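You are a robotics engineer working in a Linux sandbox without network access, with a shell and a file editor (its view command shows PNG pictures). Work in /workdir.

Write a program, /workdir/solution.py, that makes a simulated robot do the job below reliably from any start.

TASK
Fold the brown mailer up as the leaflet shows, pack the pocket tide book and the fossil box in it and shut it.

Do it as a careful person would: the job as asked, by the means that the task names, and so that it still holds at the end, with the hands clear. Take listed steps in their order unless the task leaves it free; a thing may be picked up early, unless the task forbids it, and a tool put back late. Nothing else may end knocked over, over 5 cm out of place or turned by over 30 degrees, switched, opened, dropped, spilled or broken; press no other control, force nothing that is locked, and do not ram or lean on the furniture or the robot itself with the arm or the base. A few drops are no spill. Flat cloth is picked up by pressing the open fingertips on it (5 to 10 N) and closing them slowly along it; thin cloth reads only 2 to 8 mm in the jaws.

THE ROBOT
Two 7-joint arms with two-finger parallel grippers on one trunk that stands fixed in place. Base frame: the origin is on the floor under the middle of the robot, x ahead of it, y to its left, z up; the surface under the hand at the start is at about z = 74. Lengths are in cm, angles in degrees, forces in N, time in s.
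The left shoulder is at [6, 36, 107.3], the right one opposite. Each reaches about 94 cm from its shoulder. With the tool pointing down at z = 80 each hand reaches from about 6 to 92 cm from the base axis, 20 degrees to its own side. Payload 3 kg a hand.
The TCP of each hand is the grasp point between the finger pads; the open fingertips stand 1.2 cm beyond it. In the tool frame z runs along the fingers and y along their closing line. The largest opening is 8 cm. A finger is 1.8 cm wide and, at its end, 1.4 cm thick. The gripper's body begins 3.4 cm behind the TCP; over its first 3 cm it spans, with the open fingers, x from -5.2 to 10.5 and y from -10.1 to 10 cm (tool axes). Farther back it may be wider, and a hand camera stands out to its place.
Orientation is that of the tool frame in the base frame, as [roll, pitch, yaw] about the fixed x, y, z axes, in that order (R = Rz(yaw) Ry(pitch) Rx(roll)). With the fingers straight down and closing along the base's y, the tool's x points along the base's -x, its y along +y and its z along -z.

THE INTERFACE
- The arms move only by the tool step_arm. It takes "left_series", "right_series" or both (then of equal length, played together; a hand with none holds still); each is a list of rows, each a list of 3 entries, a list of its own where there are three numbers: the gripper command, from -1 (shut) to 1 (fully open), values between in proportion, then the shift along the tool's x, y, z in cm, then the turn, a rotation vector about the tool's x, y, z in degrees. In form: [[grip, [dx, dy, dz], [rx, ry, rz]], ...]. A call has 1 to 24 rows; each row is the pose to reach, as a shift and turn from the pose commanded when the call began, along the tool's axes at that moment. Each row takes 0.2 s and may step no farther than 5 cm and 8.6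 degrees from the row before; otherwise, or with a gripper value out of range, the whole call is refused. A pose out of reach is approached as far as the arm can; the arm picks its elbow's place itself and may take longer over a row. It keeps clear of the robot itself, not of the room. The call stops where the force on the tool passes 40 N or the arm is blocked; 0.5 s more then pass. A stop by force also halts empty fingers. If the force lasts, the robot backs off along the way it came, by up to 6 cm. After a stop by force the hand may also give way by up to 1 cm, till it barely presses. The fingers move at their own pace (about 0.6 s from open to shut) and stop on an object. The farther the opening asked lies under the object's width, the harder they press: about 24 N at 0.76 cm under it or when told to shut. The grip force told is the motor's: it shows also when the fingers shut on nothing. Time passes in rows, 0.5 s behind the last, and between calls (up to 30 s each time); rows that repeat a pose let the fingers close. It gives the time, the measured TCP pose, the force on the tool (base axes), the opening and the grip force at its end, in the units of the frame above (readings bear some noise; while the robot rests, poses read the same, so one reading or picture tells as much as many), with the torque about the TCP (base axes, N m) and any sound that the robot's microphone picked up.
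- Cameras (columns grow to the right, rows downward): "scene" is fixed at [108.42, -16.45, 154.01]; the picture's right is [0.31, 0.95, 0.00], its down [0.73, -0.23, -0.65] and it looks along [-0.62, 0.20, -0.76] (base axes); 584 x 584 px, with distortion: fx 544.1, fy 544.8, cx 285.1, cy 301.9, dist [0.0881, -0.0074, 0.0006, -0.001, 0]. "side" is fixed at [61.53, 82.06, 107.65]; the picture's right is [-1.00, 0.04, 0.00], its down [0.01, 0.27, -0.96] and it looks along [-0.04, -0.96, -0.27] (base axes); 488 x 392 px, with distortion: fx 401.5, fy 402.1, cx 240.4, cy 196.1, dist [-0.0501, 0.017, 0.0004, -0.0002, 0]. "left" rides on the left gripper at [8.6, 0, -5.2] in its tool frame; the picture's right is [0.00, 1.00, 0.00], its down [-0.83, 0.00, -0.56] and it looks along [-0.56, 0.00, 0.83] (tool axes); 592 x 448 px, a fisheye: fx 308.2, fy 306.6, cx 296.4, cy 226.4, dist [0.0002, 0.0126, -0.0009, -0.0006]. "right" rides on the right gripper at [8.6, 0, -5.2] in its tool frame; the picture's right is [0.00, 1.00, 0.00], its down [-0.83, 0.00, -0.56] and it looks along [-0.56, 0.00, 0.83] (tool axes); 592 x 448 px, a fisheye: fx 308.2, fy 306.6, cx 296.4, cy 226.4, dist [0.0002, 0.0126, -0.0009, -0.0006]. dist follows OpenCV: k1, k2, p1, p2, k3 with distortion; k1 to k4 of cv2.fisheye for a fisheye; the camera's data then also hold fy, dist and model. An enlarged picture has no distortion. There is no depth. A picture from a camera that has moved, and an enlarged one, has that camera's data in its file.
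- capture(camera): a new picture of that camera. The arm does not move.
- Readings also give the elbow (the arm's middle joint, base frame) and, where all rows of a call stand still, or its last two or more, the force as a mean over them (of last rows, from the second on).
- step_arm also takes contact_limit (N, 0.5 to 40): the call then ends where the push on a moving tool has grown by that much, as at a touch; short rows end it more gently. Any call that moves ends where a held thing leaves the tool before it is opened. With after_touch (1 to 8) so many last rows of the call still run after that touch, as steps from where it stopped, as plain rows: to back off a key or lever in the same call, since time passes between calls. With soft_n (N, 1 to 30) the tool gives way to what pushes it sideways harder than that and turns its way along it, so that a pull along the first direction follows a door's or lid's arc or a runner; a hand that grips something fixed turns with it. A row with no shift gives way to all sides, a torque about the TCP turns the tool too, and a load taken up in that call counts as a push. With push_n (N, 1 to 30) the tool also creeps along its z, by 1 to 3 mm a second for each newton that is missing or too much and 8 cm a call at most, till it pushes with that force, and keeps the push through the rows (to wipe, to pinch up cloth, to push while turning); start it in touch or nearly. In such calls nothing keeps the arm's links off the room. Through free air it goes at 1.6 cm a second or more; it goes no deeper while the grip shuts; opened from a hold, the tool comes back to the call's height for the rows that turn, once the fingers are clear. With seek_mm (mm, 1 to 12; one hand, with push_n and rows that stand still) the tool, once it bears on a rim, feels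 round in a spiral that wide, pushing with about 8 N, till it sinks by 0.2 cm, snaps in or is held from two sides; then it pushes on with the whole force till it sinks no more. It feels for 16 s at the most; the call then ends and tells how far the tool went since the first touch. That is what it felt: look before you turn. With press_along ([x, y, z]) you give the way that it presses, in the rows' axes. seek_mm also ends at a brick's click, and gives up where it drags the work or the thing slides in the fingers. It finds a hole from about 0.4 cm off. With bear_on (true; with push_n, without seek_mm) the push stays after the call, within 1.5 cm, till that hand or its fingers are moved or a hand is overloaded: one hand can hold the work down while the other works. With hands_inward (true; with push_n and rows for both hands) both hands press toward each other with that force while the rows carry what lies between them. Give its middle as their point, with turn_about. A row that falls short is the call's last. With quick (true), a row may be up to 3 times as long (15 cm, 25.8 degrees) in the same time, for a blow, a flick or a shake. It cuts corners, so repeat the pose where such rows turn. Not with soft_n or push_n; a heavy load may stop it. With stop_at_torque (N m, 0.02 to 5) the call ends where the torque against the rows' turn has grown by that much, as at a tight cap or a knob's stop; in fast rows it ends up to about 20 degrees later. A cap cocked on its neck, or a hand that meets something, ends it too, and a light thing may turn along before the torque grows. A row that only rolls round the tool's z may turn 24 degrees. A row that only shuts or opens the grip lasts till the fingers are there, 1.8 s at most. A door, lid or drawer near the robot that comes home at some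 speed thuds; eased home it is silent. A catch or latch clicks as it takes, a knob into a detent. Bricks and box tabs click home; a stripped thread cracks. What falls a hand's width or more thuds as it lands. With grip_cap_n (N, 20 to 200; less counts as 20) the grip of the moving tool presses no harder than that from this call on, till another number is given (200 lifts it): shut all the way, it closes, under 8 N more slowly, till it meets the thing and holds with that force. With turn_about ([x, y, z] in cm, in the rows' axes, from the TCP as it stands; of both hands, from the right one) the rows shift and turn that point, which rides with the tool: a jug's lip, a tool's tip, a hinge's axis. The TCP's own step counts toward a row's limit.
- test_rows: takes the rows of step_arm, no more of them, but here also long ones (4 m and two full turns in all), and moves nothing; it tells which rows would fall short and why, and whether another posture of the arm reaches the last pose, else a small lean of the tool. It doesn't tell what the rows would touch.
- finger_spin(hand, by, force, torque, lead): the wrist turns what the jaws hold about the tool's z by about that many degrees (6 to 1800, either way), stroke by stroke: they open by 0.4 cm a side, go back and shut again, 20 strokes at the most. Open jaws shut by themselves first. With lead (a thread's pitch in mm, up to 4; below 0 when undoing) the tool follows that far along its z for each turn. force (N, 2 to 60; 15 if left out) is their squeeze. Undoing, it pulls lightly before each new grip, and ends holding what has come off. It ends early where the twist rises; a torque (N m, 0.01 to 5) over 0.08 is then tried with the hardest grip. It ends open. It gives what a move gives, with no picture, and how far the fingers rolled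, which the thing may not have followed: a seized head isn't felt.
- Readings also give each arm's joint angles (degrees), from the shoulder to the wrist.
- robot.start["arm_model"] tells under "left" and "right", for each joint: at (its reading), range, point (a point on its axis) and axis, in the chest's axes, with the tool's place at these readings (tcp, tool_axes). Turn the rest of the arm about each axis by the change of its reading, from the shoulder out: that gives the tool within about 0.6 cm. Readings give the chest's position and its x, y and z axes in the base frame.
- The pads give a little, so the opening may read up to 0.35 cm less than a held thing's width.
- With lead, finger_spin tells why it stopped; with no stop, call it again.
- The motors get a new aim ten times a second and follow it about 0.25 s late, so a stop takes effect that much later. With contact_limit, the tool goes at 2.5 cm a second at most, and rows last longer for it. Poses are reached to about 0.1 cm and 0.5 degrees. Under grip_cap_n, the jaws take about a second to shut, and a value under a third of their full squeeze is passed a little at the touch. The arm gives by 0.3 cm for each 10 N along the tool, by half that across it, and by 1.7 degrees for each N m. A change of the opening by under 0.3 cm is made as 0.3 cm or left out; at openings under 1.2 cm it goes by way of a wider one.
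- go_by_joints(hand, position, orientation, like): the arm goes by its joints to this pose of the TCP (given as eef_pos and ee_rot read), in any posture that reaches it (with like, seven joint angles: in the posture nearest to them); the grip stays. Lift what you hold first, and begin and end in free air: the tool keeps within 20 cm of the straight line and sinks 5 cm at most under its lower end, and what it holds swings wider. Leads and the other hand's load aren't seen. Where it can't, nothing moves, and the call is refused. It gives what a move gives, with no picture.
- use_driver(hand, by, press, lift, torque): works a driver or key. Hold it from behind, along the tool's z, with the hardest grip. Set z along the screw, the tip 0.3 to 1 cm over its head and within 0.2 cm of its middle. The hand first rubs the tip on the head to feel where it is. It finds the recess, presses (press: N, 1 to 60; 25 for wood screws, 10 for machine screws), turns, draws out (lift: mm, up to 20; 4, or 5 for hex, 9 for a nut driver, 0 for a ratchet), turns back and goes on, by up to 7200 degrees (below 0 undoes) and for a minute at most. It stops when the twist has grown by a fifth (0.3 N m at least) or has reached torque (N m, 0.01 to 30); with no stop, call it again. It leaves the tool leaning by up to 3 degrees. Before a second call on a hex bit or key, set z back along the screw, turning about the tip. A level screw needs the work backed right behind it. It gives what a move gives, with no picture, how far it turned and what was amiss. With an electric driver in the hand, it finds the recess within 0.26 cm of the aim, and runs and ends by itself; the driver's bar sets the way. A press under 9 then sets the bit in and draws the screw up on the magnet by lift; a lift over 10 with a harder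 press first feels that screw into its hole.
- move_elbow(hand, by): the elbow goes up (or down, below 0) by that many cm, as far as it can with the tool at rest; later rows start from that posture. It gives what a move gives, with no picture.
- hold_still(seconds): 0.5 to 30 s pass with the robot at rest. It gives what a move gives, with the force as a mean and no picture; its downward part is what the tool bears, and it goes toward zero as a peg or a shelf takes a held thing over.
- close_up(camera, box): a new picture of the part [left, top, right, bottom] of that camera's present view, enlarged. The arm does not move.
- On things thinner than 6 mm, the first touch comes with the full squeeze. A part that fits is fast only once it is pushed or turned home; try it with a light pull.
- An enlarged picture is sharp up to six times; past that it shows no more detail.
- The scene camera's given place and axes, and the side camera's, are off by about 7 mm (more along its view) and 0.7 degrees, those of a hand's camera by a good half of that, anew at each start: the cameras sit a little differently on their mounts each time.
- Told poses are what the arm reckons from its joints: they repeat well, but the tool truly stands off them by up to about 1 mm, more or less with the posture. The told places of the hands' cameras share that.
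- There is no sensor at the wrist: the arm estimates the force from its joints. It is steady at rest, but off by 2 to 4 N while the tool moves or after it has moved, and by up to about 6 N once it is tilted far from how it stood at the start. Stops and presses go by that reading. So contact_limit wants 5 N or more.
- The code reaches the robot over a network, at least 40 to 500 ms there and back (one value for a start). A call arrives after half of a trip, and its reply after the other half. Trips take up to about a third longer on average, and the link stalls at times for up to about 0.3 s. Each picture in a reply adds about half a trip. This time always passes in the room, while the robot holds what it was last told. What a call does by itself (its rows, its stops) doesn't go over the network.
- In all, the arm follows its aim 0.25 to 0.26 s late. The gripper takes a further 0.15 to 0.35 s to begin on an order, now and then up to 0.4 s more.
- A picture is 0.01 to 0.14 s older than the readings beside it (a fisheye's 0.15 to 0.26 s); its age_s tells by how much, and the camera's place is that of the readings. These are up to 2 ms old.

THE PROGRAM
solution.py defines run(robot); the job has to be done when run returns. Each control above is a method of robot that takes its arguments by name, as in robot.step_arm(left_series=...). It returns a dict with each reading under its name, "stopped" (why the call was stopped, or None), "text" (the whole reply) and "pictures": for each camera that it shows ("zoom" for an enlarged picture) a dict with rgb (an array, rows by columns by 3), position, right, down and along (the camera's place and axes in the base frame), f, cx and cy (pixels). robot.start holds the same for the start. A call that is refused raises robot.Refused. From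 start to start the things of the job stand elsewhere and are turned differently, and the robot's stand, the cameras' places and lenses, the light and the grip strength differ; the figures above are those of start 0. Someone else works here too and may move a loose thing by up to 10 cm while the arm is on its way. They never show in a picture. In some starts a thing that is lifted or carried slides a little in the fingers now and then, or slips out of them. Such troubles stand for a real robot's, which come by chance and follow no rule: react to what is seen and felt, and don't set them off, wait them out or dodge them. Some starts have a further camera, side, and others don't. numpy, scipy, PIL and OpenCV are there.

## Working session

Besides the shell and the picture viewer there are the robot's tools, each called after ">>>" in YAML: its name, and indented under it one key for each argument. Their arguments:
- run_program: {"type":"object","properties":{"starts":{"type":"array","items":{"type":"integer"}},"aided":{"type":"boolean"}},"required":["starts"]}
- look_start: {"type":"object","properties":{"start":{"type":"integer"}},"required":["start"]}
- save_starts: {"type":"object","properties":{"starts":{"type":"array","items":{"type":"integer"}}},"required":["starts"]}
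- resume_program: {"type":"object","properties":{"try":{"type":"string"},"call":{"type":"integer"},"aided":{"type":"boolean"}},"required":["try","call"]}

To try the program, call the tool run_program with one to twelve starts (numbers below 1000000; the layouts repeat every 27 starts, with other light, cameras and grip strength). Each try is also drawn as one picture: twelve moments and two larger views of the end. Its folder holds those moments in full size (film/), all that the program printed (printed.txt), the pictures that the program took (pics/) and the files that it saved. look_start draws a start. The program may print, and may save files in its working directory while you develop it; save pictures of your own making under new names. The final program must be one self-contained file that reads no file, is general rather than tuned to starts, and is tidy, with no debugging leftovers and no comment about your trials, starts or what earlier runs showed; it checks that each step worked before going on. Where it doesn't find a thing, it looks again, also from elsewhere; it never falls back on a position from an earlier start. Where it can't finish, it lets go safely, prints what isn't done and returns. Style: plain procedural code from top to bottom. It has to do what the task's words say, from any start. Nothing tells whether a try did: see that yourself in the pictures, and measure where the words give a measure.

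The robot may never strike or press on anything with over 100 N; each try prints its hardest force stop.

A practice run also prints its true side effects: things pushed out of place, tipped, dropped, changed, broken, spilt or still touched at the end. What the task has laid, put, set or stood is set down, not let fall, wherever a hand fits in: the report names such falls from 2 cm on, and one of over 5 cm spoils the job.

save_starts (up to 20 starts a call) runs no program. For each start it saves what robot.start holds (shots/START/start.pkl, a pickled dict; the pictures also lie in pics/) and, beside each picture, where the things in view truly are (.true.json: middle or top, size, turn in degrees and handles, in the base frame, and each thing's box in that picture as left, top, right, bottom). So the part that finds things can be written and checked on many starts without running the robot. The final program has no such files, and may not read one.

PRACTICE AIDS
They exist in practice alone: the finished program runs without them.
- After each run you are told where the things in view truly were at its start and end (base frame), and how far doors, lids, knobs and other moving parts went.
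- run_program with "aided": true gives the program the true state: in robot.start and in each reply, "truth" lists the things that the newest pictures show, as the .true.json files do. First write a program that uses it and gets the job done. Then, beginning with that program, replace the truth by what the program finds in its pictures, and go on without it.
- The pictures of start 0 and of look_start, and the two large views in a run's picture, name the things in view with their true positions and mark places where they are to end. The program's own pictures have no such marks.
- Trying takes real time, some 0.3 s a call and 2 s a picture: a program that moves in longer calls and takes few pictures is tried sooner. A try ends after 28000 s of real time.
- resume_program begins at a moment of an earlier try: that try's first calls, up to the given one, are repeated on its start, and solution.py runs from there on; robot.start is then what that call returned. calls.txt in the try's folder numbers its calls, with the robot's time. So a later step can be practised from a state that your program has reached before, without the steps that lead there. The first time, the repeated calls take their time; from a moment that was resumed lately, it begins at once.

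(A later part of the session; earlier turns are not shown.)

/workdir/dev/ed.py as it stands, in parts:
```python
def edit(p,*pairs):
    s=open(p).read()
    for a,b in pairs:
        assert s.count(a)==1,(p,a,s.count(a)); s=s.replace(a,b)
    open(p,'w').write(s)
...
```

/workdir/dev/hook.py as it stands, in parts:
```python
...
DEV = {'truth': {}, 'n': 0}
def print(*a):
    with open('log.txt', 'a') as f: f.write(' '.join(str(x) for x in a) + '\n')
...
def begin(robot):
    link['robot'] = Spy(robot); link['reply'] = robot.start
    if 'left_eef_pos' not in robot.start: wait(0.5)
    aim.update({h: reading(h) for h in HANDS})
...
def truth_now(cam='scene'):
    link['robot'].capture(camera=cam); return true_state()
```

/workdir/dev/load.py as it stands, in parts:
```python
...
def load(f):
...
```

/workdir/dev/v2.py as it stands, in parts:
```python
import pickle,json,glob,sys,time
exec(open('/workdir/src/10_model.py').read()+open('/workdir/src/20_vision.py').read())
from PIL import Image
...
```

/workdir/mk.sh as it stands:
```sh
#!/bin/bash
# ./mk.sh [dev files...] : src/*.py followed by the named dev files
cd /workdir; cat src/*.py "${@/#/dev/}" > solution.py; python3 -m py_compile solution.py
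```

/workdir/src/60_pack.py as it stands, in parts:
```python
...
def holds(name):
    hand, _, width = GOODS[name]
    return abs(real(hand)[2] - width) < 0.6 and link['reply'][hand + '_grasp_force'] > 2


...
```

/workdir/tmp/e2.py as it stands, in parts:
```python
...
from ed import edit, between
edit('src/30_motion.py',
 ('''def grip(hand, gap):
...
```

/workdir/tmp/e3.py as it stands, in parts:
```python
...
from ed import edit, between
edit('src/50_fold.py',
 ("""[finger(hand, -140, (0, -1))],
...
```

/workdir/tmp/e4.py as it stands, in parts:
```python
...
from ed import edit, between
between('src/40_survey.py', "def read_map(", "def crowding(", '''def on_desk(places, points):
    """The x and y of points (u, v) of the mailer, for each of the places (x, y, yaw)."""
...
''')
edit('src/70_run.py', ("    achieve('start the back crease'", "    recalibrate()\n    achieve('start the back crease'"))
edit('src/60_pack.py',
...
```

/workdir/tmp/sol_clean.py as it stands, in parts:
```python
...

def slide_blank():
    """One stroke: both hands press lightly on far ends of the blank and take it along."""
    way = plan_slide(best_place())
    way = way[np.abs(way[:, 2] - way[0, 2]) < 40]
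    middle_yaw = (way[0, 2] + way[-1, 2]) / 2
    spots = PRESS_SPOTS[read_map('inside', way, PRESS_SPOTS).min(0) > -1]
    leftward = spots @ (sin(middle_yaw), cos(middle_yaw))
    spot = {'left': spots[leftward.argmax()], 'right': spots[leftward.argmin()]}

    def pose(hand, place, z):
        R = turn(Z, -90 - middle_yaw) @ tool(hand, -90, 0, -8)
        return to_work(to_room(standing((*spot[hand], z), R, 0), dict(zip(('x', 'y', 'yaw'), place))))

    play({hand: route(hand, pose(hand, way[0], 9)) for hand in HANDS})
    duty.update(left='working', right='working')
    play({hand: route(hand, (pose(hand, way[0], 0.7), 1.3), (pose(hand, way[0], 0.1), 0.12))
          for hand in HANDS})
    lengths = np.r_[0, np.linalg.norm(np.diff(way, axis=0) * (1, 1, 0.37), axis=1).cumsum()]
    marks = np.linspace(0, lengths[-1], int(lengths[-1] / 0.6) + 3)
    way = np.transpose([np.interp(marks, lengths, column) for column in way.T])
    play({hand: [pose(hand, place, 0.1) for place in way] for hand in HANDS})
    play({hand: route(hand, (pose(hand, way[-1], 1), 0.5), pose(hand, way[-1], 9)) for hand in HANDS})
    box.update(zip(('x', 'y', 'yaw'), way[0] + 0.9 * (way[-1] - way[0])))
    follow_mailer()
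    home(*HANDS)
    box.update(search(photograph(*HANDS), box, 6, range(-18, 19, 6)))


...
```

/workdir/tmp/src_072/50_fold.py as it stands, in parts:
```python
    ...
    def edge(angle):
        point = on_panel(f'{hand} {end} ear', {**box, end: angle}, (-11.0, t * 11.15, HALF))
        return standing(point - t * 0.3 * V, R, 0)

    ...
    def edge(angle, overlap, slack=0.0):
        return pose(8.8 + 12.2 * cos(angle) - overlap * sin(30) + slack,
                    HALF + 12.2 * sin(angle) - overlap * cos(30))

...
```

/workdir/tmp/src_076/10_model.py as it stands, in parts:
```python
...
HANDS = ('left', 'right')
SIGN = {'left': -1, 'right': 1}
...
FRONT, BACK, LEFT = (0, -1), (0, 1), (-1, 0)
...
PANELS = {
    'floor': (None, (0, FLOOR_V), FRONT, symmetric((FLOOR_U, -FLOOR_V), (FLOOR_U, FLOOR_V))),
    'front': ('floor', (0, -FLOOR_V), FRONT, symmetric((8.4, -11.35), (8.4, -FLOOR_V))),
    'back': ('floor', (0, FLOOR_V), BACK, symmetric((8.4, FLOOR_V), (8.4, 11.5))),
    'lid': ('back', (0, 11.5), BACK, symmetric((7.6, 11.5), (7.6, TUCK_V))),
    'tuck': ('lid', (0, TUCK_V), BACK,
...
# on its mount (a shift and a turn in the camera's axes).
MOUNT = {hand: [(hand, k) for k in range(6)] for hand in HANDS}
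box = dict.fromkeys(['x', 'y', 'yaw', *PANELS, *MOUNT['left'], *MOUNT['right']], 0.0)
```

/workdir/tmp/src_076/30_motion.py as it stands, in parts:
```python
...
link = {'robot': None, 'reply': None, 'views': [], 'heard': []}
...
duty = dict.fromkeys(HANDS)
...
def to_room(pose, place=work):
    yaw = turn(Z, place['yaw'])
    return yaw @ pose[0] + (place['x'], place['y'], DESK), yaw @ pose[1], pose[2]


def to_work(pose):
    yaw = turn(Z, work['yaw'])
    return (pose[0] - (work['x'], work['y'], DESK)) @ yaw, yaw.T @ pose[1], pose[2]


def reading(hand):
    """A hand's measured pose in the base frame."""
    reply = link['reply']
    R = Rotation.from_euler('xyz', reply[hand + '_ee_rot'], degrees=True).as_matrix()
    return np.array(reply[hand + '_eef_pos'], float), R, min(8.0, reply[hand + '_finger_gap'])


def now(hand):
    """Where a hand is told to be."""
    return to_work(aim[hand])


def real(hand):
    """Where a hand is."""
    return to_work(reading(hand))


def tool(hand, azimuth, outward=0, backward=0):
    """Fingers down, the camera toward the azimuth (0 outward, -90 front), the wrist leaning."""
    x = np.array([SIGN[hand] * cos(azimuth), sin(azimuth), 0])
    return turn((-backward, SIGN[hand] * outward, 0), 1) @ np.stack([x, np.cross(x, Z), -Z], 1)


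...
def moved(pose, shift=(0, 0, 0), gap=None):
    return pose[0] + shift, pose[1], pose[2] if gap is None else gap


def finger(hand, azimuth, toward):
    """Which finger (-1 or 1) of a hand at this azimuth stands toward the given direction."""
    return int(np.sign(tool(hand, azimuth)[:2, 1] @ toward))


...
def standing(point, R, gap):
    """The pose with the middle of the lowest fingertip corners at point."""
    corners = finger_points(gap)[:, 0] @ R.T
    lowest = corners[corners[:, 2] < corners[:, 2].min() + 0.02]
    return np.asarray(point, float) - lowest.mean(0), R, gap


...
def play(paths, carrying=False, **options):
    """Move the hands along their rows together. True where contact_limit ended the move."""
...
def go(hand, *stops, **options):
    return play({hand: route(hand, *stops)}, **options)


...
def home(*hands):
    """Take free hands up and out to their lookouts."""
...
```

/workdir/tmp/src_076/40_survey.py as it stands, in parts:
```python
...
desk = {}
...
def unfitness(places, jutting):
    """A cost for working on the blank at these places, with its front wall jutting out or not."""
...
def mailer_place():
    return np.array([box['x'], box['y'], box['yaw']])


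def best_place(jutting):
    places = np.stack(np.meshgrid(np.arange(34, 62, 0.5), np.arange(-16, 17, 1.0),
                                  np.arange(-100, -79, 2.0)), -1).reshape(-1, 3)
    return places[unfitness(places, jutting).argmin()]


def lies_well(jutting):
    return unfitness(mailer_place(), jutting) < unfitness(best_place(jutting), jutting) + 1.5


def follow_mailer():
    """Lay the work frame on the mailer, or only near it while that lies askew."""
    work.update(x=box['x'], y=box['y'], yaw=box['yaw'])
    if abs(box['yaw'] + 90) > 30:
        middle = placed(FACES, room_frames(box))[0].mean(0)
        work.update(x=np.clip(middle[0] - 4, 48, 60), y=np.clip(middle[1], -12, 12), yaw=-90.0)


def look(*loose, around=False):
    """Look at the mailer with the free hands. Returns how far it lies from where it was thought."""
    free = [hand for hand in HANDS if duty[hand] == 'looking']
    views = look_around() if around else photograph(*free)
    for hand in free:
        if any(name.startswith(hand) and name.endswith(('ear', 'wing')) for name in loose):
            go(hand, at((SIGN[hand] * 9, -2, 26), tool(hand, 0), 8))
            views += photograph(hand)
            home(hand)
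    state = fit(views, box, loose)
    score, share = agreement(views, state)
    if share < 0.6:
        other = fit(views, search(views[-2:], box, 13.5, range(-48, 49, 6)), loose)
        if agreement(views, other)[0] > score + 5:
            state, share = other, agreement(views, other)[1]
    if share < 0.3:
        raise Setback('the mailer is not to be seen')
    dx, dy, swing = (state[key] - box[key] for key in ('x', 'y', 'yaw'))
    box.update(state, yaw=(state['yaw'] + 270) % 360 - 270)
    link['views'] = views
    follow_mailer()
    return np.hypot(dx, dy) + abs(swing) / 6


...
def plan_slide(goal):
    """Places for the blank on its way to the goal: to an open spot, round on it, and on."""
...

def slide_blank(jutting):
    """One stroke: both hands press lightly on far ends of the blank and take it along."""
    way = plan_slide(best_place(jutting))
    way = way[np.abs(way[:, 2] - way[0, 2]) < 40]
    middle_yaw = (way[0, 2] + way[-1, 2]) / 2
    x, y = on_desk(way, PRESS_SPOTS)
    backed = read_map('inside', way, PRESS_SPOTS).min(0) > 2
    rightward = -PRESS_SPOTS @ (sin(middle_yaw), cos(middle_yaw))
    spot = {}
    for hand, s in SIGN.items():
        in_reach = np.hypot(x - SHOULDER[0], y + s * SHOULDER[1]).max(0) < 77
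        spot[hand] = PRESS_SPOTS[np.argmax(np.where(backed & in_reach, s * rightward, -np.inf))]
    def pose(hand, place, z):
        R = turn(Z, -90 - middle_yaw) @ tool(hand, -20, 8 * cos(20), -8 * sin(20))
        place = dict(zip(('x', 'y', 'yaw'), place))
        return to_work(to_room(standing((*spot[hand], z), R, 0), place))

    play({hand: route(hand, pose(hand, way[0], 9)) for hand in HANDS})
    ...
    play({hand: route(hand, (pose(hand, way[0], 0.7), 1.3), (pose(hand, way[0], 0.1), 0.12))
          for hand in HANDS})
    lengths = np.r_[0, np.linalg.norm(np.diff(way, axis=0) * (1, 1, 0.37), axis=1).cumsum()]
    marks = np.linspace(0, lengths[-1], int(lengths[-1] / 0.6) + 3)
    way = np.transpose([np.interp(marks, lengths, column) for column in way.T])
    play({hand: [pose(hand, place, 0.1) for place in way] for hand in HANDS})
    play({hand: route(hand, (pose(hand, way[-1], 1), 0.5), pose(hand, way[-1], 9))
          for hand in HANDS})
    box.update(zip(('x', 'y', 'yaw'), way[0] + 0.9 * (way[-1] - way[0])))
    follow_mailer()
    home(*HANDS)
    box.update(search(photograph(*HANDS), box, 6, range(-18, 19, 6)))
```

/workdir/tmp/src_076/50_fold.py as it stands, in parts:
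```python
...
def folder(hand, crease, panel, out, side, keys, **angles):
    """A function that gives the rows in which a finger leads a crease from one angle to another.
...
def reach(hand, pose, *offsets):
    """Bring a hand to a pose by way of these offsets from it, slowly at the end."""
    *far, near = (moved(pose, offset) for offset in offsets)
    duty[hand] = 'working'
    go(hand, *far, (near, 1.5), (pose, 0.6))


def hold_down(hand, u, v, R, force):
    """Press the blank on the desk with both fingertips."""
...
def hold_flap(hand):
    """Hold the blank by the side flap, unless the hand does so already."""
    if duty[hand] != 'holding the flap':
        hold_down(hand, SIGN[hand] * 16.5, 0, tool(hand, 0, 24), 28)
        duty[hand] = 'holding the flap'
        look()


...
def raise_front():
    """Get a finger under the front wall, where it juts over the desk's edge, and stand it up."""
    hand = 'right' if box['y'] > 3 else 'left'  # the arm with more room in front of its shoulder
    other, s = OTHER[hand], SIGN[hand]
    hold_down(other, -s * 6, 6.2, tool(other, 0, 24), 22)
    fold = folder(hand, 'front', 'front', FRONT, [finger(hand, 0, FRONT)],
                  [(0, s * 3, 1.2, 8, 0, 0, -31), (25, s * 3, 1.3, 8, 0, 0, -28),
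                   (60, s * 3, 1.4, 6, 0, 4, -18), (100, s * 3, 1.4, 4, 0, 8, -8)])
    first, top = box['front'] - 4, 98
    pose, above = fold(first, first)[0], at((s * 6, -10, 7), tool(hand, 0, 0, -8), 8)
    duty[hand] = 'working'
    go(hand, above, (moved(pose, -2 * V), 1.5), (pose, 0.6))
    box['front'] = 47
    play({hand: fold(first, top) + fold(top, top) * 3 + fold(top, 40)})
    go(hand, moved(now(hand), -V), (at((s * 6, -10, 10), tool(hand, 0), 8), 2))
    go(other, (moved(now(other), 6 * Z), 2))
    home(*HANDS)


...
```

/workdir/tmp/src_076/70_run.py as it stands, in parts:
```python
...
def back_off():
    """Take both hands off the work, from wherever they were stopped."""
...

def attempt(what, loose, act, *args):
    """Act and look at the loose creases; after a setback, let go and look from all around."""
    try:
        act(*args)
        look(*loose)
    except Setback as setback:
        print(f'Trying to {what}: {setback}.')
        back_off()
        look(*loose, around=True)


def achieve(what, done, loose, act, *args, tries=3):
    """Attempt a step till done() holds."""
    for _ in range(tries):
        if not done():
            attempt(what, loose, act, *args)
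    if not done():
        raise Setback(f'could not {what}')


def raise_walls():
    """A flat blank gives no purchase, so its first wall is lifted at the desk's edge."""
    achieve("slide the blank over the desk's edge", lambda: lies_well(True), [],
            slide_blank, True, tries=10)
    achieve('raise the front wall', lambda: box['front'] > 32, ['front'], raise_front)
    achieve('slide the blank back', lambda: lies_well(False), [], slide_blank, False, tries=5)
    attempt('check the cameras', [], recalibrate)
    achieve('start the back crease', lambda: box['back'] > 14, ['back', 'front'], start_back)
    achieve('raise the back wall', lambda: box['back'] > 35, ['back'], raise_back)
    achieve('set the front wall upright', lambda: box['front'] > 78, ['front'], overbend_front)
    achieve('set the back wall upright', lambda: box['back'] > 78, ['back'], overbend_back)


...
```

```bash
cd /workdir && python3 - <<'E'
import sys; sys.path.insert(0,'dev')
from ed import *
edit('src/40_survey.py',
("""def lies_well(jutting):
    return unfitness(mailer_place(), jutting) < unfitness(best_place(jutting), jutting) + 1.5
""","""def lies_well(jutting, slack=1.5):
    return unfitness(mailer_place(), jutting) < unfitness(best_place(jutting), jutting) + slack
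"""),
("""def slide_blank(jutting):
    \"\"\"One stroke: both hands press lightly on far ends of the blank and take it along.\"\"\"
    way = plan_slide(best_place(jutting))
""","""def slide_blank():
    \"\"\"One stroke: both hands press lightly on far ends of the blank and take it along.\"\"\"
    way = plan_slide(best_place(True))
"""),
("""        place = dict(zip(('x', 'y', 'yaw'), place))
        return to_work(to_room(standing((*spot[hand], z), R, 0), place))
""","""        return at_place(standing((*spot[hand], z), R, 0), place)
"""),
("""    box.update(zip(('x', 'y', 'yaw'), way[0] + 0.9 * (way[-1] - way[0])))
""","""    box.update(zip(PLACE, way[0] + 0.9 * (way[-1] - way[0])))
"""),
("""    return np.array([box['x'], box['y'], box['yaw']])
""","""    return np.array([box[key] for key in PLACE])
"""),
("""for key in ('x', 'y', 'yaw'))
    box.update(state""","""for key in PLACE)
    box.update(state"""),
)
edit('src/10_model.py',
("""MOUNT = {hand: [(hand, k) for k in range(6)] for hand in HANDS}
box = dict.fromkeys(['x', 'y', 'yaw', *PANELS,""","""PLACE = ('x', 'y', 'yaw')
MOUNT = {hand: [(hand, k) for k in range(6)] for hand in HANDS}
box = dict.fromkeys([*PLACE, *PANELS,"""))
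edit('src/30_motion.py',
("""def reading(hand):
""","""def at_place(pose, place):
    \"\"\"Where a pose on the mailer comes to be with the mailer at another place (x, y, yaw).\"\"\"
    return to_work(to_room(pose, dict(zip(PLACE, place))))


def reading(hand):
"""))
edit('src/50_fold.py',
("""    hand = 'right' if box['y'] > 3 else 'left'  #""","""    hand = 'right' if box['y'] > 3 else 'left'  #"""))
edit('src/70_run.py',
("""def attempt(what, loose, act, *args):
""","""def put_back():
    \"\"\"Take the half-made box to where the arms reach all of it: by its flaps, or by a wall.\"\"\"
    back_off()
    if max(box['left outer'], box['right outer']) < 15:
        hands = HANDS
        for hand in hands:
            hold_down(hand, SIGN[hand] * 16.5, 0, tool(hand, 0, 24), 7)
    else:
        hand, hold = ('left', hold_side) if box['left inner'] > 85 else ('right', hold_wall)
        hands = [hand]
        hold(hand)
        go(hand, (moved(now(hand), Z * (real(hand)[0][2] - now(hand)[0][2] + 0.3)), 0.2))
    start, goal = mailer_place(), best_place(False)
    way = np.linspace(start, goal, int(np.linalg.norm((goal - start) * (1, 1, 0.3)) / 0.5) + 3)
    play({hand: [at_place(now(hand), place) for place in way] for hand in hands})
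    box.update(zip(PLACE, goal))
    follow_mailer()
    back_off()


def attempt(what, loose, act, *args):
"""),
("""    \"\"\"Attempt a step till done() holds.\"\"\"
    for _ in range(tries):
        if not done():
""","""    \"\"\"Attempt a step till done() holds; a half-made box that has strayed is put back first.\"\"\"
    for _ in range(tries):
        if not done() and box['front'] > 32 and box['lid'] < 30 and not lies_well(False, 6):
            attempt('put the mailer back', [], put_back)
        if not done():
"""),
("""def raise_walls():
    \"\"\"A flat blank gives no purchase, so its first wall is lifted at the desk's edge.\"\"\"
    achieve("slide the blank over the desk's edge", lambda: lies_well(True), [],
            slide_blank, True, tries=10)
    achieve('raise the front wall', lambda: box['front'] > 32, ['front'], raise_front)
    achieve('slide the blank back', lambda: lies_well(False), [], slide_blank, False, tries=5)
""","""def start_front():
    \"\"\"A flat blank gives no purchase, so its first wall is lifted at the desk's edge.\"\"\"
    achieve("slide the blank over the desk's edge", lambda: lies_well(True), [], slide_blank,
            tries=10)
    raise_front()


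def raise_walls():
    achieve('raise the front wall', lambda: box['front'] > 32, ['front'], start_front)
    achieve('slide the blank back', lambda: lies_well(False), [], put_back)
"""))
E
cat > dev/x.py <<'E'
VAR = {'A': lambda o: [(60, 3, o, 6, 0, 5, -15), (110, 3, 2.6, 4, 0, 5, 0)],
       'B': lambda o: [(60, 4.6, o, 6, 0, 5, -15), (110, 4.6, 2.6, 4, 0, 5, 0)],
       'C': lambda o: [(60, 3, o, 6, 0, 5, -15), (85, 3, o, 5, 0, 5, -8), (110, 3, 2.6, 4, 0, 5, 0)],
       'D': lambda o: [(60, 3, o + 1.3, 6, 0, 5, -15), (110, 3, 2.6, 4, 0, 5, 0)]}
def run(robot):
    begin(robot); rng = np.random.default_rng(2)
    import glob
    with open(glob.glob('/workdir/runs/079*/state.pkl')[0], 'rb') as g: x = pickle.load(g)
    desk.update(x['G']['desk']); box.update(x['G']['box'])
    def sync():
        T = truth_now('side'); box.update({k: v for k, v in T.items() if k in box}); follow_mailer(); return T
    truth_now('scene'); truth_now('left'); sync(); duty.update(left='working', right='holding the flap'); res = {}
    for n in range(14):
      for v in VAR:
        sync(); o = rng.uniform(1.0, 1.5)
        fold = folder('left', 'front', 'front', FRONT, [finger('left', 0, FRONT)], VAR[v](o))
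        first = box['front'] - 2; p = fold(first, first)[0]
        if duty['left'] == 'looking':
            hold_flap('right'); sync(); reach('left', p, (-4, -3, 12), (0, -2, 8), -2 * V)
        else: go('left', (moved(p, -1.5 * V), 1), (p, .6))
        x0 = box['x']
        try: hit = play({'left': fold(first, 86)})
        except Setback as e: hit = True
        T = truth_now('side'); dx = T['x'] - x0
        res.setdefault(v, []).append(f"{o:.1f}/{first:.0f}" + (f"!{dx:.1f}" if hit or dx > .3 or T['front'] < 76 else ''))
        go('left', (moved(now('left'), -4.5 * V), 1))
        if hit or dx > .3:
            back_off(); sync(); b = mailer_place(); put_back(); sync(); print('put back', b, mailer_place())
    for v in res: print(v, *res[v])
E
./mk.sh hook.py main.py x.py
```

```text
(no output)
```

>>> resume_program:
  try: "078_start15"
  call: 138
  aided: true

```text
start 15: the program ran to its end; ended at 590 s after 283 calls; force stops 0; side effects: mailer right inner is still touched; picture: runs/085_start15/film.png
truly, at the start (base frame, cm): brown mailer middle [53.3, 15.9, 74.1], turned -103.0 degrees; pocket tide book middle [63.9, 49.0, 75.6], turned -126.0 degrees; brown mailer inside top [53.7, 15.9, 74.3], turned -103.0 degrees; fossil box middle [66.4, -20.6, 75.6], turned -26.0 degrees; loan board middle [63.9, 49.0, 74.4], turned 150.0 degrees; brown mailer left inner wall middle [57.3, 33.8, 74.1], turned to 0.0 degrees (shut 90.0, open 0.0); loan board middle [66.4, -20.6, 74.4], turned -123.0 degrees; brown mailer left wall top middle [56.6, 30.7, 74.1], turned to 0.0 degrees (shut 90.0, open 0.0); brown mailer right back ear middle [59.2, 3.4, 74.1], turned to 0.0 degrees (shut 90.0, open 0.0); brown mailer left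 front ear middle [47.5, 28.5, 74.1], turned to -0.0 degrees (shut 90.0, open 0.0); brown mailer right inner wall middle [49.3, -1.9, 74.1], turned to 0.0 degrees (shut 90.0, open 0.0); brown mailer right lid wing middle [67.9, 2.6, 74.1], turned to 0.0 degrees (shut 90.0, open 0.0); brown mailer left outer wall middle [55.9, 27.5, 74.1], turned to -0.0 degrees (shut 90.0, open 0.0); brown mailer right wall top middle [50.0, 1.2, 74.1], turned to 0.0 degrees (shut 90.0, open 0.0); brown mailer right outer wall middle [50.7, 4.4, 74.1], turned to -0.0 degrees (shut 90.0, open 0.0); brown mailer left back ear middle [64.0, 24.8, 74.1], turned to 0.0 degrees (shut 90.0, open 0.0)
truly, at the end (base frame, cm): brown mailer middle [49.7, 1.5, 74.2], turned -92.0 degrees; pocket tide book middle [63.9, 49.0, 75.6], turned -126.0 degrees; brown mailer inside top [50.1, 1.5, 74.3], turned -92.0 degrees; fossil box middle [66.4, -20.6, 75.6], turned -26.0 degrees; brown mailer right wall top middle [49.1, -13.5, 74.1], turned to 0.2 degrees (shut 90.0, open 0.0); brown mailer right inner wall middle [48.9, -16.8, 74.1], turned to 0.6 degrees (shut 90.0, open 0.0); brown mailer front wall middle [42.2, 1.9, 76.4], turned to 49.4 degrees (shut 90.0, open 0.0); brown mailer right outer wall middle [49.2, -10.2, 74.2], turned to -1.0 degrees (shut 90.0, open 0.0); brown mailer right front ear middle [41.8, -9.1, 76.4], turned to -0.0 degrees (shut 90.0, open 0.0); brown mailer right back ear middle [57.2, -9.8, 75.8], turned to 0.1 degrees (shut 90.0, open 0.0); brown mailer left front ear middle [42.7, 12.8, 76.3], turned to -0.0 degrees (shut 90.0, open 0.0); brown mailer back wall middle [57.8, 1.2, 75.9], turned to 34.5 degrees (shut 90.0, open 0.0); brown mailer right lid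 wing middle [64.4, -8.9, 80.8], turned to 0.1 degrees (shut 90.0, open 0.0); brown mailer left outer wall middle [50.2, 13.3, 74.2], turned to 0.5 degrees (shut 90.0, open 0.0); loan board middle [66.4, -20.6, 74.4], turned -123.0 degrees; brown mailer left wall top middle [50.3, 16.6, 74.2], turned to 0.0 degrees (shut 90.0, open 0.0)
truly, parts that move: brown mailer left inner wall turns from 90 (shut) to 0 (open) degrees: 0 at the start, 0 to 0 on the way, 0 at the end; brown mailer left wall top turns from 90 (shut) to 0 (open) degrees: 0 at the start, 0 to 0.2 on the way, 0 at the end; brown mailer right back ear turns from 90 (shut) to 0 (open) degrees: 0 at the start, 0 to 0.1 on the way, 0.1 at the end; brown mailer left front ear turns from 90 (shut) to 0 (open) degrees: -0 at the start, -0 to -0 on the way, -0 at the end; brown mailer right inner wall turns from 90 (shut) to 0 (open) degrees: 0 at the start, 0 to 2 on the way, 0.6 at the end; brown mailer right lid wing turns from 90 (shut) to 0 (open) degrees: 0 at the start, 0 to 0.1 on the way, 0.1 at the end; brown mailer left outer wall turns from 90 (shut) to 0 (open) degrees: -0 at the start, -0 to 0.8 on the way, 0.5 at the end; brown mailer right wall top turns from 90 (shut) to 0 (open) degrees: 0 at the start, -0.4 to 1.3 on the way, 0.2 at the end
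```

```bash
cd /workdir && grep -v -e gbj -e '^  \[' runs/085*/log.txt | cut -c1-200
```

```text
A 1.1/42 1.3/43 1.1/44 1.2/45 1.5/45 1.2/46 1.2/46 1.1/46 1.3/46 1.3/46 1.4/47 1.3/47 1.1/47 1.4/47
B 1.1/42 1.4/43 1.3/44 1.3/45 1.3/45 1.3/46 1.5/46 1.1/46 1.4/46 1.3/47 1.3/47 1.2/47 1.0/47 1.4/47
C 1.4/43 1.1/43 1.3/44 1.2/45 1.2/45 1.4/46 1.2/46 1.1/46 1.3/46 1.4/47 1.4/47 1.3/47 1.4/47 1.2/47
D 1.0/43 1.0/44 1.1/45 1.3/45 1.1/46 1.4/46 1.3/46 1.4/46 1.2/46 1.2/47 1.2/47 1.1/47 1.2/47 1.5/47
```

```bash
cd /workdir && python3 - <<'E'
s=open('dev/x.py').read()
s='''VAR = {'A': lambda o, u: [(60, u, o, 6, 0, 5, -15), (110, u, 2.6, 4, 0, 5, 0)],
       'C': lambda o, u: [(60, u, o, 6, 0, 5, -15), (88, u, o, 5, 0, 5, -10), (110, u, 2.6, 4, 0, 5, 0)]}
'''+s[s.index('def run'):]
s=s.replace("range(14)","range(50)").replace("VAR[v](o))","VAR[v](o, rng.uniform(2.8, 3.2)))").replace("fold(first, 86)","fold(first, 100)").replace("rng.uniform(1.0, 1.5)","rng.uniform(0.95, 1.45)").replace("box['front'] - 2;","box['front'] - rng.uniform(1, 6);")
s=s.replace("for v in res: print(v, *res[v])","for v in res: print(v, len(res[v]), [r for r in res[v] if '!' in r], res[v][-1])").replace("-4.5 * V","-5.5 * V")
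open('dev/x.py','w').write(s)
E
./mk.sh hook.py main.py x.py
```

```text
(no output)
```

>>> resume_program:
  try: "078_start15"
  call: 138
  aided: true

```text
start 15: the program ran to its end; ended at 1078 s after 593 calls; force stops 3, the hardest at 67 N; side effects: mailer right inner is still touched; picture: runs/086_start15/film.png
truly, at the start (base frame, cm): brown mailer middle [53.3, 15.9, 74.1], turned -103.0 degrees; pocket tide book middle [63.9, 49.0, 75.6], turned -126.0 degrees; brown mailer inside top [53.7, 15.9, 74.3], turned -103.0 degrees; fossil box middle [66.4, -20.6, 75.6], turned -26.0 degrees; loan board middle [63.9, 49.0, 74.4], turned 150.0 degrees; brown mailer left inner wall middle [57.3, 33.8, 74.1], turned to 0.0 degrees (shut 90.0, open 0.0); loan board middle [66.4, -20.6, 74.4], turned -123.0 degrees; brown mailer left wall top middle [56.6, 30.7, 74.1], turned to 0.0 degrees (shut 90.0, open 0.0); brown mailer right back ear middle [59.2, 3.4, 74.1], turned to 0.0 degrees (shut 90.0, open 0.0); brown mailer left front ear middle [47.5, 28.5, 74.1], turned to -0.0 degrees (shut 90.0, open 0.0); brown mailer right inner wall middle [49.3, -1.9, 74.1], turned to 0.0 degrees (shut 90.0, open 0.0); brown mailer right lid wing middle [67.9, 2.6, 74.1], turned to 0.0 degrees (shut 90.0, open 0.0); brown mailer left outer wall middle [55.9, 27.5, 74.1], turned to -0.0 degrees (shut 90.0, open 0.0); brown mailer right wall top middle [50.0, 1.2, 74.1], turned to 0.0 degrees (shut 90.0, open 0.0); brown mailer right outer wall middle [50.7, 4.4, 74.1], turned to -0.0 degrees (shut 90.0, open 0.0); brown mailer left back ear middle [64.0, 24.8, 74.1], turned to 0.0 degrees (shut 90.0, open 0.0)
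truly, at the end (base frame, cm): brown mailer middle [50.6, 0.6, 74.2], turned -92.0 degrees; pocket tide book middle [63.9, 49.0, 75.6], turned -126.0 degrees; brown mailer inside top [51.0, 0.6, 74.3], turned -92.0 degrees; fossil box middle [66.4, -20.6, 75.6], turned -26.0 degrees; brown mailer right wall top middle [50.2, -14.5, 74.1], turned to -0.2 degrees (shut 90.0, open 0.0); brown mailer right inner wall middle [50.1, -17.7, 74.1], turned to 0.6 degrees (shut 90.0, open 0.0); brown mailer front wall middle [43.4, 0.8, 76.6], turned to 57.7 degrees (shut 90.0, open 0.0); brown mailer right outer wall middle [50.3, -11.2, 74.2], turned to -0.4 degrees (shut 90.0, open 0.0); brown mailer right front ear middle [43.2, -10.1, 76.6], turned to -0.0 degrees (shut 90.0, open 0.0); brown mailer right back ear middle [58.3, -10.6, 75.8], turned to 0.1 degrees (shut 90.0, open 0.0); brown mailer left front ear middle [43.8, 11.8, 76.5], turned to -0.0 degrees (shut 90.0, open 0.0); loan board middle [66.4, -20.6, 74.4], turned -123.0 degrees; brown mailer right lid wing middle [65.4, -9.7, 80.8], turned to 0.1 degrees (shut 90.0, open 0.0); brown mailer back wall middle [58.7, 0.4, 75.9], turned to 35.0 degrees (shut 90.0, open 0.0); brown mailer left outer wall middle [51.0, 12.4, 74.2], turned to 0.4 degrees (shut 90.0, open 0.0); brown mailer left wall top middle [51.1, 15.7, 74.2], turned to 0.0 degrees (shut 90.0, open 0.0)
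truly, parts that move: brown mailer left inner wall turns from 90 (shut) to 0 (open) degrees: 0 at the start, 0 to 0.1 on the way, 0.1 at the end; brown mailer left wall top turns from 90 (shut) to 0 (open) degrees: 0 at the start, -0.1 to 0.1 on the way, 0 at the end; brown mailer right back ear turns from 90 (shut) to 0 (open) degrees: 0 at the start, 0 to 0.1 on the way, 0.1 at the end; brown mailer left front ear turns from 90 (shut) to 0 (open) degrees: -0 at the start, -0 to -0 on the way, -0 at the end; brown mailer right inner wall turns from 90 (shut) to 0 (open) degrees: 0 at the start, 0 to 0.6 on the way, 0.6 at the end; brown mailer right lid wing turns from 90 (shut) to 0 (open) degrees: 0 at the start, 0 to 0.1 on the way, 0.1 at the end; brown mailer left outer wall turns from 90 (shut) to 0 (open) degrees: -0 at the start, -0 to 0.5 on the way, 0.4 at the end; brown mailer right wall top turns from 90 (shut) to 0 (open) degrees: 0 at the start, -0.5 to 0.3 on the way, -0.2 at the end
```

```bash
cd /workdir && grep -v -e gbj -e '^  \[' runs/086*/log.txt | cut -c1-200
```

```text
  !! c56 stopped in row 9 (left hand): the force on the tool passed its limit at 40 N (the readings are from after the stop); the commanded pose is now the measured one
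put back [ 51.5   0.9 -98. ] [ 50.3   0.9 -91. ]
  !! c214 stopped in row 7 (left hand): the force on the tool passed its limit at 67 N (the readings are from after the stop); the commanded pose is now the measured one
put back [ 52.    0.6 -96. ] [ 50.4   0.8 -91. ]
  !! c545 stopped in row 8 (left hand): the force on the tool passed its limit at 40 N (the readings are from after the stop); the commanded pose is now the measured one
put back [ 52.7   0.3 -97. ] [ 50.6   0.6 -92. ]
A 50 ['1.1/52!2.0', '1.2/56!1.5', '1.1/56!2.1'] 1.2/56
C 50 [] 1.0/53
```

```bash
cd /workdir && python3 - <<'E'
import sys; sys.path.insert(0,'dev')
from ed import *
edit('src/50_fold.py',
("""    hold_flap('right')
    fold = folder('left', 'front', 'front', FRONT, [finger('left', 0, FRONT)],
                  [(60, 3, 1.0, 6, 0, 5, -15), (110, 3, 2.6, 4, 0, 5, 0),
                   (130, 3, 1.8, 4, 0, 5, 0), (160, 3, 1.5, 4, 0, 5, 0)])
""","""    hold_flap('right')
    # The finger goes deeper only once the wall's edge has left its pad.
    fold = folder('left', 'front', 'front', FRONT, [finger('left', 0, FRONT)],
                  [(60, 3, 1.1, 6, 0, 5, -15), (88, 3, 1.1, 5, 0, 5, -10),
                   (110, 3, 2.6, 4, 0, 5, 0), (130, 3, 1.8, 4, 0, 5, 0), (160, 3, 1.5, 4, 0, 5, 0)])
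"""))
s=open('dev/x.py').read()
s='''VAR = {'C': lambda o, u: [(60, u, o, 6, 0, 5, -15), (88, u, o, 5, 0, 5, -10), (110, u, 2.6, 4, 0, 5, 0)]}
'''+s[s.index('def run'):]
s=s.replace("range(50)","range(130)").replace("fold(first, 100)","fold(first, 100 if n < 70 else 109)").replace("rng.uniform(0.95, 1.45)","rng.uniform(0.9, 1.35)").replace("default_rng(2)","default_rng(5)")
open('dev/x.py','w').write(s)
E
./mk.sh hook.py main.py x.py
```

```text
(no output)
```

>>> resume_program:
  try: "078_start15"
  call: 138
  aided: true

```text
start 15: the program ran to its end; ended at 1137 s after 653 calls; force stops 0; side effects: mailer right inner is still touched; picture: runs/087_start15/film.png
truly, at the start (base frame, cm): brown mailer middle [53.3, 15.9, 74.1], turned -103.0 degrees; pocket tide book middle [63.9, 49.0, 75.6], turned -126.0 degrees; brown mailer inside top [53.7, 15.9, 74.3], turned -103.0 degrees; fossil box middle [66.4, -20.6, 75.6], turned -26.0 degrees; loan board middle [63.9, 49.0, 74.4], turned 150.0 degrees; brown mailer left inner wall middle [57.3, 33.8, 74.1], turned to 0.0 degrees (shut 90.0, open 0.0); loan board middle [66.4, -20.6, 74.4], turned -123.0 degrees; brown mailer left wall top middle [56.6, 30.7, 74.1], turned to 0.0 degrees (shut 90.0, open 0.0); brown mailer right back ear middle [59.2, 3.4, 74.1], turned to 0.0 degrees (shut 90.0, open 0.0); brown mailer left front ear middle [47.5, 28.5, 74.1], turned to -0.0 degrees (shut 90.0, open 0.0); brown mailer right inner wall middle [49.3, -1.9, 74.1], turned to 0.0 degrees (shut 90.0, open 0.0); brown mailer right lid wing middle [67.9, 2.6, 74.1], turned to 0.0 degrees (shut 90.0, open 0.0); brown mailer left outer wall middle [55.9, 27.5, 74.1], turned to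 -0.0 degrees (shut 90.0, open 0.0); brown mailer right wall top middle [50.0, 1.2, 74.1], turned to 0.0 degrees (shut 90.0, open 0.0); brown mailer right outer wall middle [50.7, 4.4, 74.1], turned to -0.0 degrees (shut 90.0, open 0.0); brown mailer left back ear middle [64.0, 24.8, 74.1], turned to 0.0 degrees (shut 90.0, open 0.0)
truly, at the end (base frame, cm): brown mailer middle [49.8, 1.5, 74.2], turned -93.0 degrees; pocket tide book middle [63.9, 49.0, 75.6], turned -126.0 degrees; brown mailer inside top [50.2, 1.5, 74.3], turned -93.0 degrees; fossil box middle [66.4, -20.6, 75.6], turned -26.0 degrees; brown mailer right wall top middle [49.1, -13.5, 74.1], turned to -0.4 degrees (shut 90.0, open 0.0); brown mailer right inner wall middle [49.0, -16.7, 74.1], turned to 0.5 degrees (shut 90.0, open 0.0); brown mailer front wall middle [42.9, 1.9, 76.8], turned to 64.4 degrees (shut 90.0, open 0.0); brown mailer right outer wall middle [49.2, -10.2, 74.2], turned to -0.1 degrees (shut 90.0, open 0.0); brown mailer right front ear middle [42.4, -9.1, 76.7], turned to -0.0 degrees (shut 90.0, open 0.0); brown mailer right back ear middle [57.2, -9.8, 75.8], turned to 0.0 degrees (shut 90.0, open 0.0); brown mailer left front ear middle [43.4, 12.8, 76.7], turned to -0.0 degrees (shut 90.0, open 0.0); brown mailer back wall middle [57.8, 1.2, 75.9], turned to 36.2 degrees (shut 90.0, open 0.0); brown mailer right lid wing middle [64.2, -9.0, 81.0], turned to 0.1 degrees (shut 90.0, open 0.0); brown mailer left outer wall middle [50.3, 13.3, 74.2], turned to 0.3 degrees (shut 90.0, open 0.0); loan board middle [66.4, -20.6, 74.4], turned -123.0 degrees; brown mailer left wall top middle [50.5, 16.6, 74.2], turned to 0.0 degrees (shut 90.0, open 0.0)
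truly, parts that move: brown mailer left inner wall turns from 90 (shut) to 0 (open) degrees: 0 at the start, 0 to 0 on the way, 0 at the end; brown mailer left wall top turns from 90 (shut) to 0 (open) degrees: 0 at the start, 0 to 0.1 on the way, 0 at the end; brown mailer right back ear turns from 90 (shut) to 0 (open) degrees: 0 at the start, 0 to 0.1 on the way, 0 at the end; brown mailer left front ear turns from 90 (shut) to 0 (open) degrees: -0 at the start, -0 to -0 on the way, -0 at the end; brown mailer right inner wall turns from 90 (shut) to 0 (open) degrees: 0 at the start, 0 to 0.6 on the way, 0.5 at the end; brown mailer right lid wing turns from 90 (shut) to 0 (open) degrees: 0 at the start, 0 to 0.1 on the way, 0.1 at the end; brown mailer left outer wall turns from 90 (shut) to 0 (open) degrees: -0 at the start, -0 to 0.5 on the way, 0.3 at the end; brown mailer right wall top turns from 90 (shut) to 0 (open) degrees: 0 at the start, -0.4 to 0.3 on the way, -0.4 at the end
```

```bash
cd /workdir && grep -v -e gbj -e '^  \[' runs/087*/log.txt | cut -c1-200
```

```text
C 130 [] 1.3/62
```

```bash
cd /workdir && cat > dev/shove.py <<'E'
SHOVES = {'raise the back wall': (8, -4, -10), 'set the back wall upright': (6, 7, 12), 'fold the right back ear in': (9, 0, -14),
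          'raise the left side': (3, -9, 10), 'lock the left side': (9, 3, -8), 'raise the right side': (7, -6, 8), 'lock the right side': (6, 7, -12),
          'pack the fossil box': (9, -3, 10), 'fold the right wing': (7, 6, -10), 'shut the lid': (9, -2, -12)}
_ach2 = achieve
def achieve(what, *a, **k):
    global best_place
    if what in SHOVES and DEV.get('from') in (None, what):
        d = SHOVES.pop(what); old = mailer_place(); real_best = best_place; best_place = lambda j: old + d
        try: put_back()
        except Setback as e: print('shove failed', e); back_off()
        best_place = real_best; box.update(zip(PLACE, old)); follow_mailer(); home(*HANDS); print('SHOVED', what, d)
    _ach2(what, *a, **k)
_pb = put_back
def put_back():
    print('> put back', link['robot'].calls); _pb()
E
./mk.sh hook.py main.py shove.py; cat sm.py
```

```text
"""python3 sm.py n : condensed logs of the last n tries"""
import sys,glob,re,os
for d in sorted(glob.glob('runs/*'),key=os.path.getmtime)[-int(sys.argv[1]):] if sys.argv[1].isdigit() and len(sys.argv[1])<3 else sorted(glob.glob(f'runs/{sys.argv[1]}*')):
    print('==',d); out=[]; seen=set(); worst=[0,0,0]; low=1
    for f in ('log.txt','printed.txt'):
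        if not os.path.exists(f'{d}/{f}'): continue
        step=''
        for l in open(f'{d}/{f}'):
            l=l.rstrip()
            if l.startswith('  gbj') or l.startswith('  mount') or 'as much as was asked' in l or l.endswith('heard: click, click'): continue
            if l.startswith('>'):
                step=l; k=l.rsplit(' c',1)[0]
                if k in seen and 'slide' not in k: print('AGAIN',l); step=''
                seen.add(k); continue
            m=re.search(r'e\(([-\d.]+),([-\d.]+),([-\d.]+)\)',l)
            if l.startswith('  ['):
                e=[abs(float(x)) for x in m.groups()] if m else [0,0,0]; worst=[max(a,b) for a,b in zip(worst,e)]; low=min(low,float(l.split(' q')[-1].split()[0]))
                big=[int(x) for x in re.findall(r'\(([-+]\d+)\)',l)]
                if not('BAD' in l or 'cal]' in l or max(e[:2])>0.4 or e[2]>1.2 or max(map(abs,big+[0]))>5): continue
            if l.startswith('  aim'):
                e=[abs(float(x)) for x in re.findall(r'-?[\d.]+',l.split('err')[1])]
                if max(e[:2])<0.35 and e[2]<2.5: continue
            if step: print(step); step=''
            print(l[:int(sys.argv[2]) if len(sys.argv)>2 else 170])
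    if os.path.exists(f'{d}/log.txt'): print('  worst',worst,'lowest q',low,'slides',open(f'{d}/log.txt').read().count('> slide'))
```

>>> run_program:
  starts: [15]
  aided: true

```text
start 15: the program ran to its end; ended at 1929 s after 1089 calls; force stops 0; side effects: none; picture: runs/088_start15/film.png
truly, at the start (base frame, cm): brown mailer middle [53.3, 15.9, 74.1], turned -103.0 degrees; pocket tide book middle [63.9, 49.0, 75.6], turned -126.0 degrees; brown mailer inside top [53.7, 15.9, 74.3], turned -103.0 degrees; fossil box middle [66.4, -20.6, 75.6], turned -26.0 degrees; loan board middle [63.9, 49.0, 74.4], turned 150.0 degrees; brown mailer left inner wall middle [57.3, 33.8, 74.1], turned to 0.0 degrees (shut 90.0, open 0.0); loan board middle [66.4, -20.6, 74.4], turned -123.0 degrees; brown mailer left wall top middle [56.6, 30.7, 74.1], turned to 0.0 degrees (shut 90.0, open 0.0); brown mailer right back ear middle [59.2, 3.4, 74.1], turned to 0.0 degrees (shut 90.0, open 0.0); brown mailer left front ear middle [47.5, 28.5, 74.1], turned to -0.0 degrees (shut 90.0, open 0.0); brown mailer right inner wall middle [49.3, -1.9, 74.1], turned to 0.0 degrees (shut 90.0, open 0.0); brown mailer right lid wing middle [67.9, 2.6, 74.1], turned to 0.0 degrees (shut 90.0, open 0.0); brown mailer left outer wall middle [55.9, 27.5, 74.1], turned to -0.0 degrees (shut 90.0, open 0.0); brown mailer right wall top middle [50.0, 1.2, 74.1], turned to 0.0 degrees (shut 90.0, open 0.0); brown mailer right outer wall middle [50.7, 4.4, 74.1], turned to -0.0 degrees (shut 90.0, open 0.0); brown mailer left back ear middle [64.0, 24.8, 74.1], turned to 0.0 degrees (shut 90.0, open 0.0)
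truly, at the end (base frame, cm): brown mailer middle [49.1, 0.8, 74.1], turned -90.0 degrees; pocket tide book middle [49.0, 3.5, 75.1], turned 1.0 degrees; brown mailer inside top [49.5, 0.8, 74.3], turned -90.0 degrees; fossil box middle [48.9, -2.0, 75.1], turned -1.0 degrees; brown mailer right wall top middle [49.1, -7.8, 80.1], turned to 81.2 degrees (shut 90.0, open 0.0); brown mailer left wall top middle [49.1, 9.3, 80.1], turned to 81.3 degrees (shut 90.0, open 0.0); brown mailer right front ear middle [46.0, -7.8, 77.0], turned to 89.5 degrees (shut 90.0, open 0.0); brown mailer left front ear middle [45.9, 9.3, 77.0], turned to 89.5 degrees (shut 90.0, open 0.0); brown mailer right outer wall middle [49.1, -8.1, 77.1], turned to 89.6 degrees (shut 90.0, open 0.0); brown mailer right lid wing middle [49.2, -6.9, 77.6], turned to 90.9 degrees (shut 90.0, open 0.0); brown mailer left outer wall middle [49.1, 9.6, 77.1], turned to 89.6 degrees (shut 90.0, open 0.0); brown mailer left lid wing middle [49.2, 8.4, 77.7], turned to 91.5 degrees (shut 90.0, open 0.0); brown mailer right inner wall middle [49.1, -7.4, 77.3], turned to 98.1 degrees (shut 90.0, open 0.0); brown mailer left inner wall middle [49.1, 8.9, 77.3], turned to 97.9 degrees (shut 90.0, open 0.0); brown mailer right back ear middle [52.3, -7.7, 76.9], turned to 89.5 degrees (shut 90.0, open 0.0); brown mailer left back ear middle [52.2, 9.3, 76.9], turned to 89.5 degrees (shut 90.0, open 0.0)
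truly, parts that move: brown mailer left inner wall turns from 90 (shut) to 0 (open) degrees: 0 at the start, 0 to 110.1 on the way, 97.9 at the end; brown mailer left wall top turns from 90 (shut) to 0 (open) degrees: 0 at the start, -0.4 to 94.1 on the way, 81.3 at the end; brown mailer right back ear turns from 90 (shut) to 0 (open) degrees: 0 at the start, -45.4 to 169.4 on the way, 89.5 at the end; brown mailer left front ear turns from 90 (shut) to 0 (open) degrees: -0 at the start, -28 to 170.9 on the way, 89.5 at the end; brown mailer right inner wall turns from 90 (shut) to 0 (open) degrees: 0 at the start, 0 to 109.5 on the way, 98.1 at the end; brown mailer right lid wing turns from 90 (shut) to 0 (open) degrees: 0 at the start, -0.8 to 165.6 on the way, 90.9 at the end; brown mailer left outer wall turns from 90 (shut) to 0 (open) degrees: -0 at the start, -0 to 90.5 on the way, 89.6 at the end; brown mailer right wall top turns from 90 (shut) to 0 (open) degrees: 0 at the start, -0.5 to 99 on the way, 81.2 at the end
```

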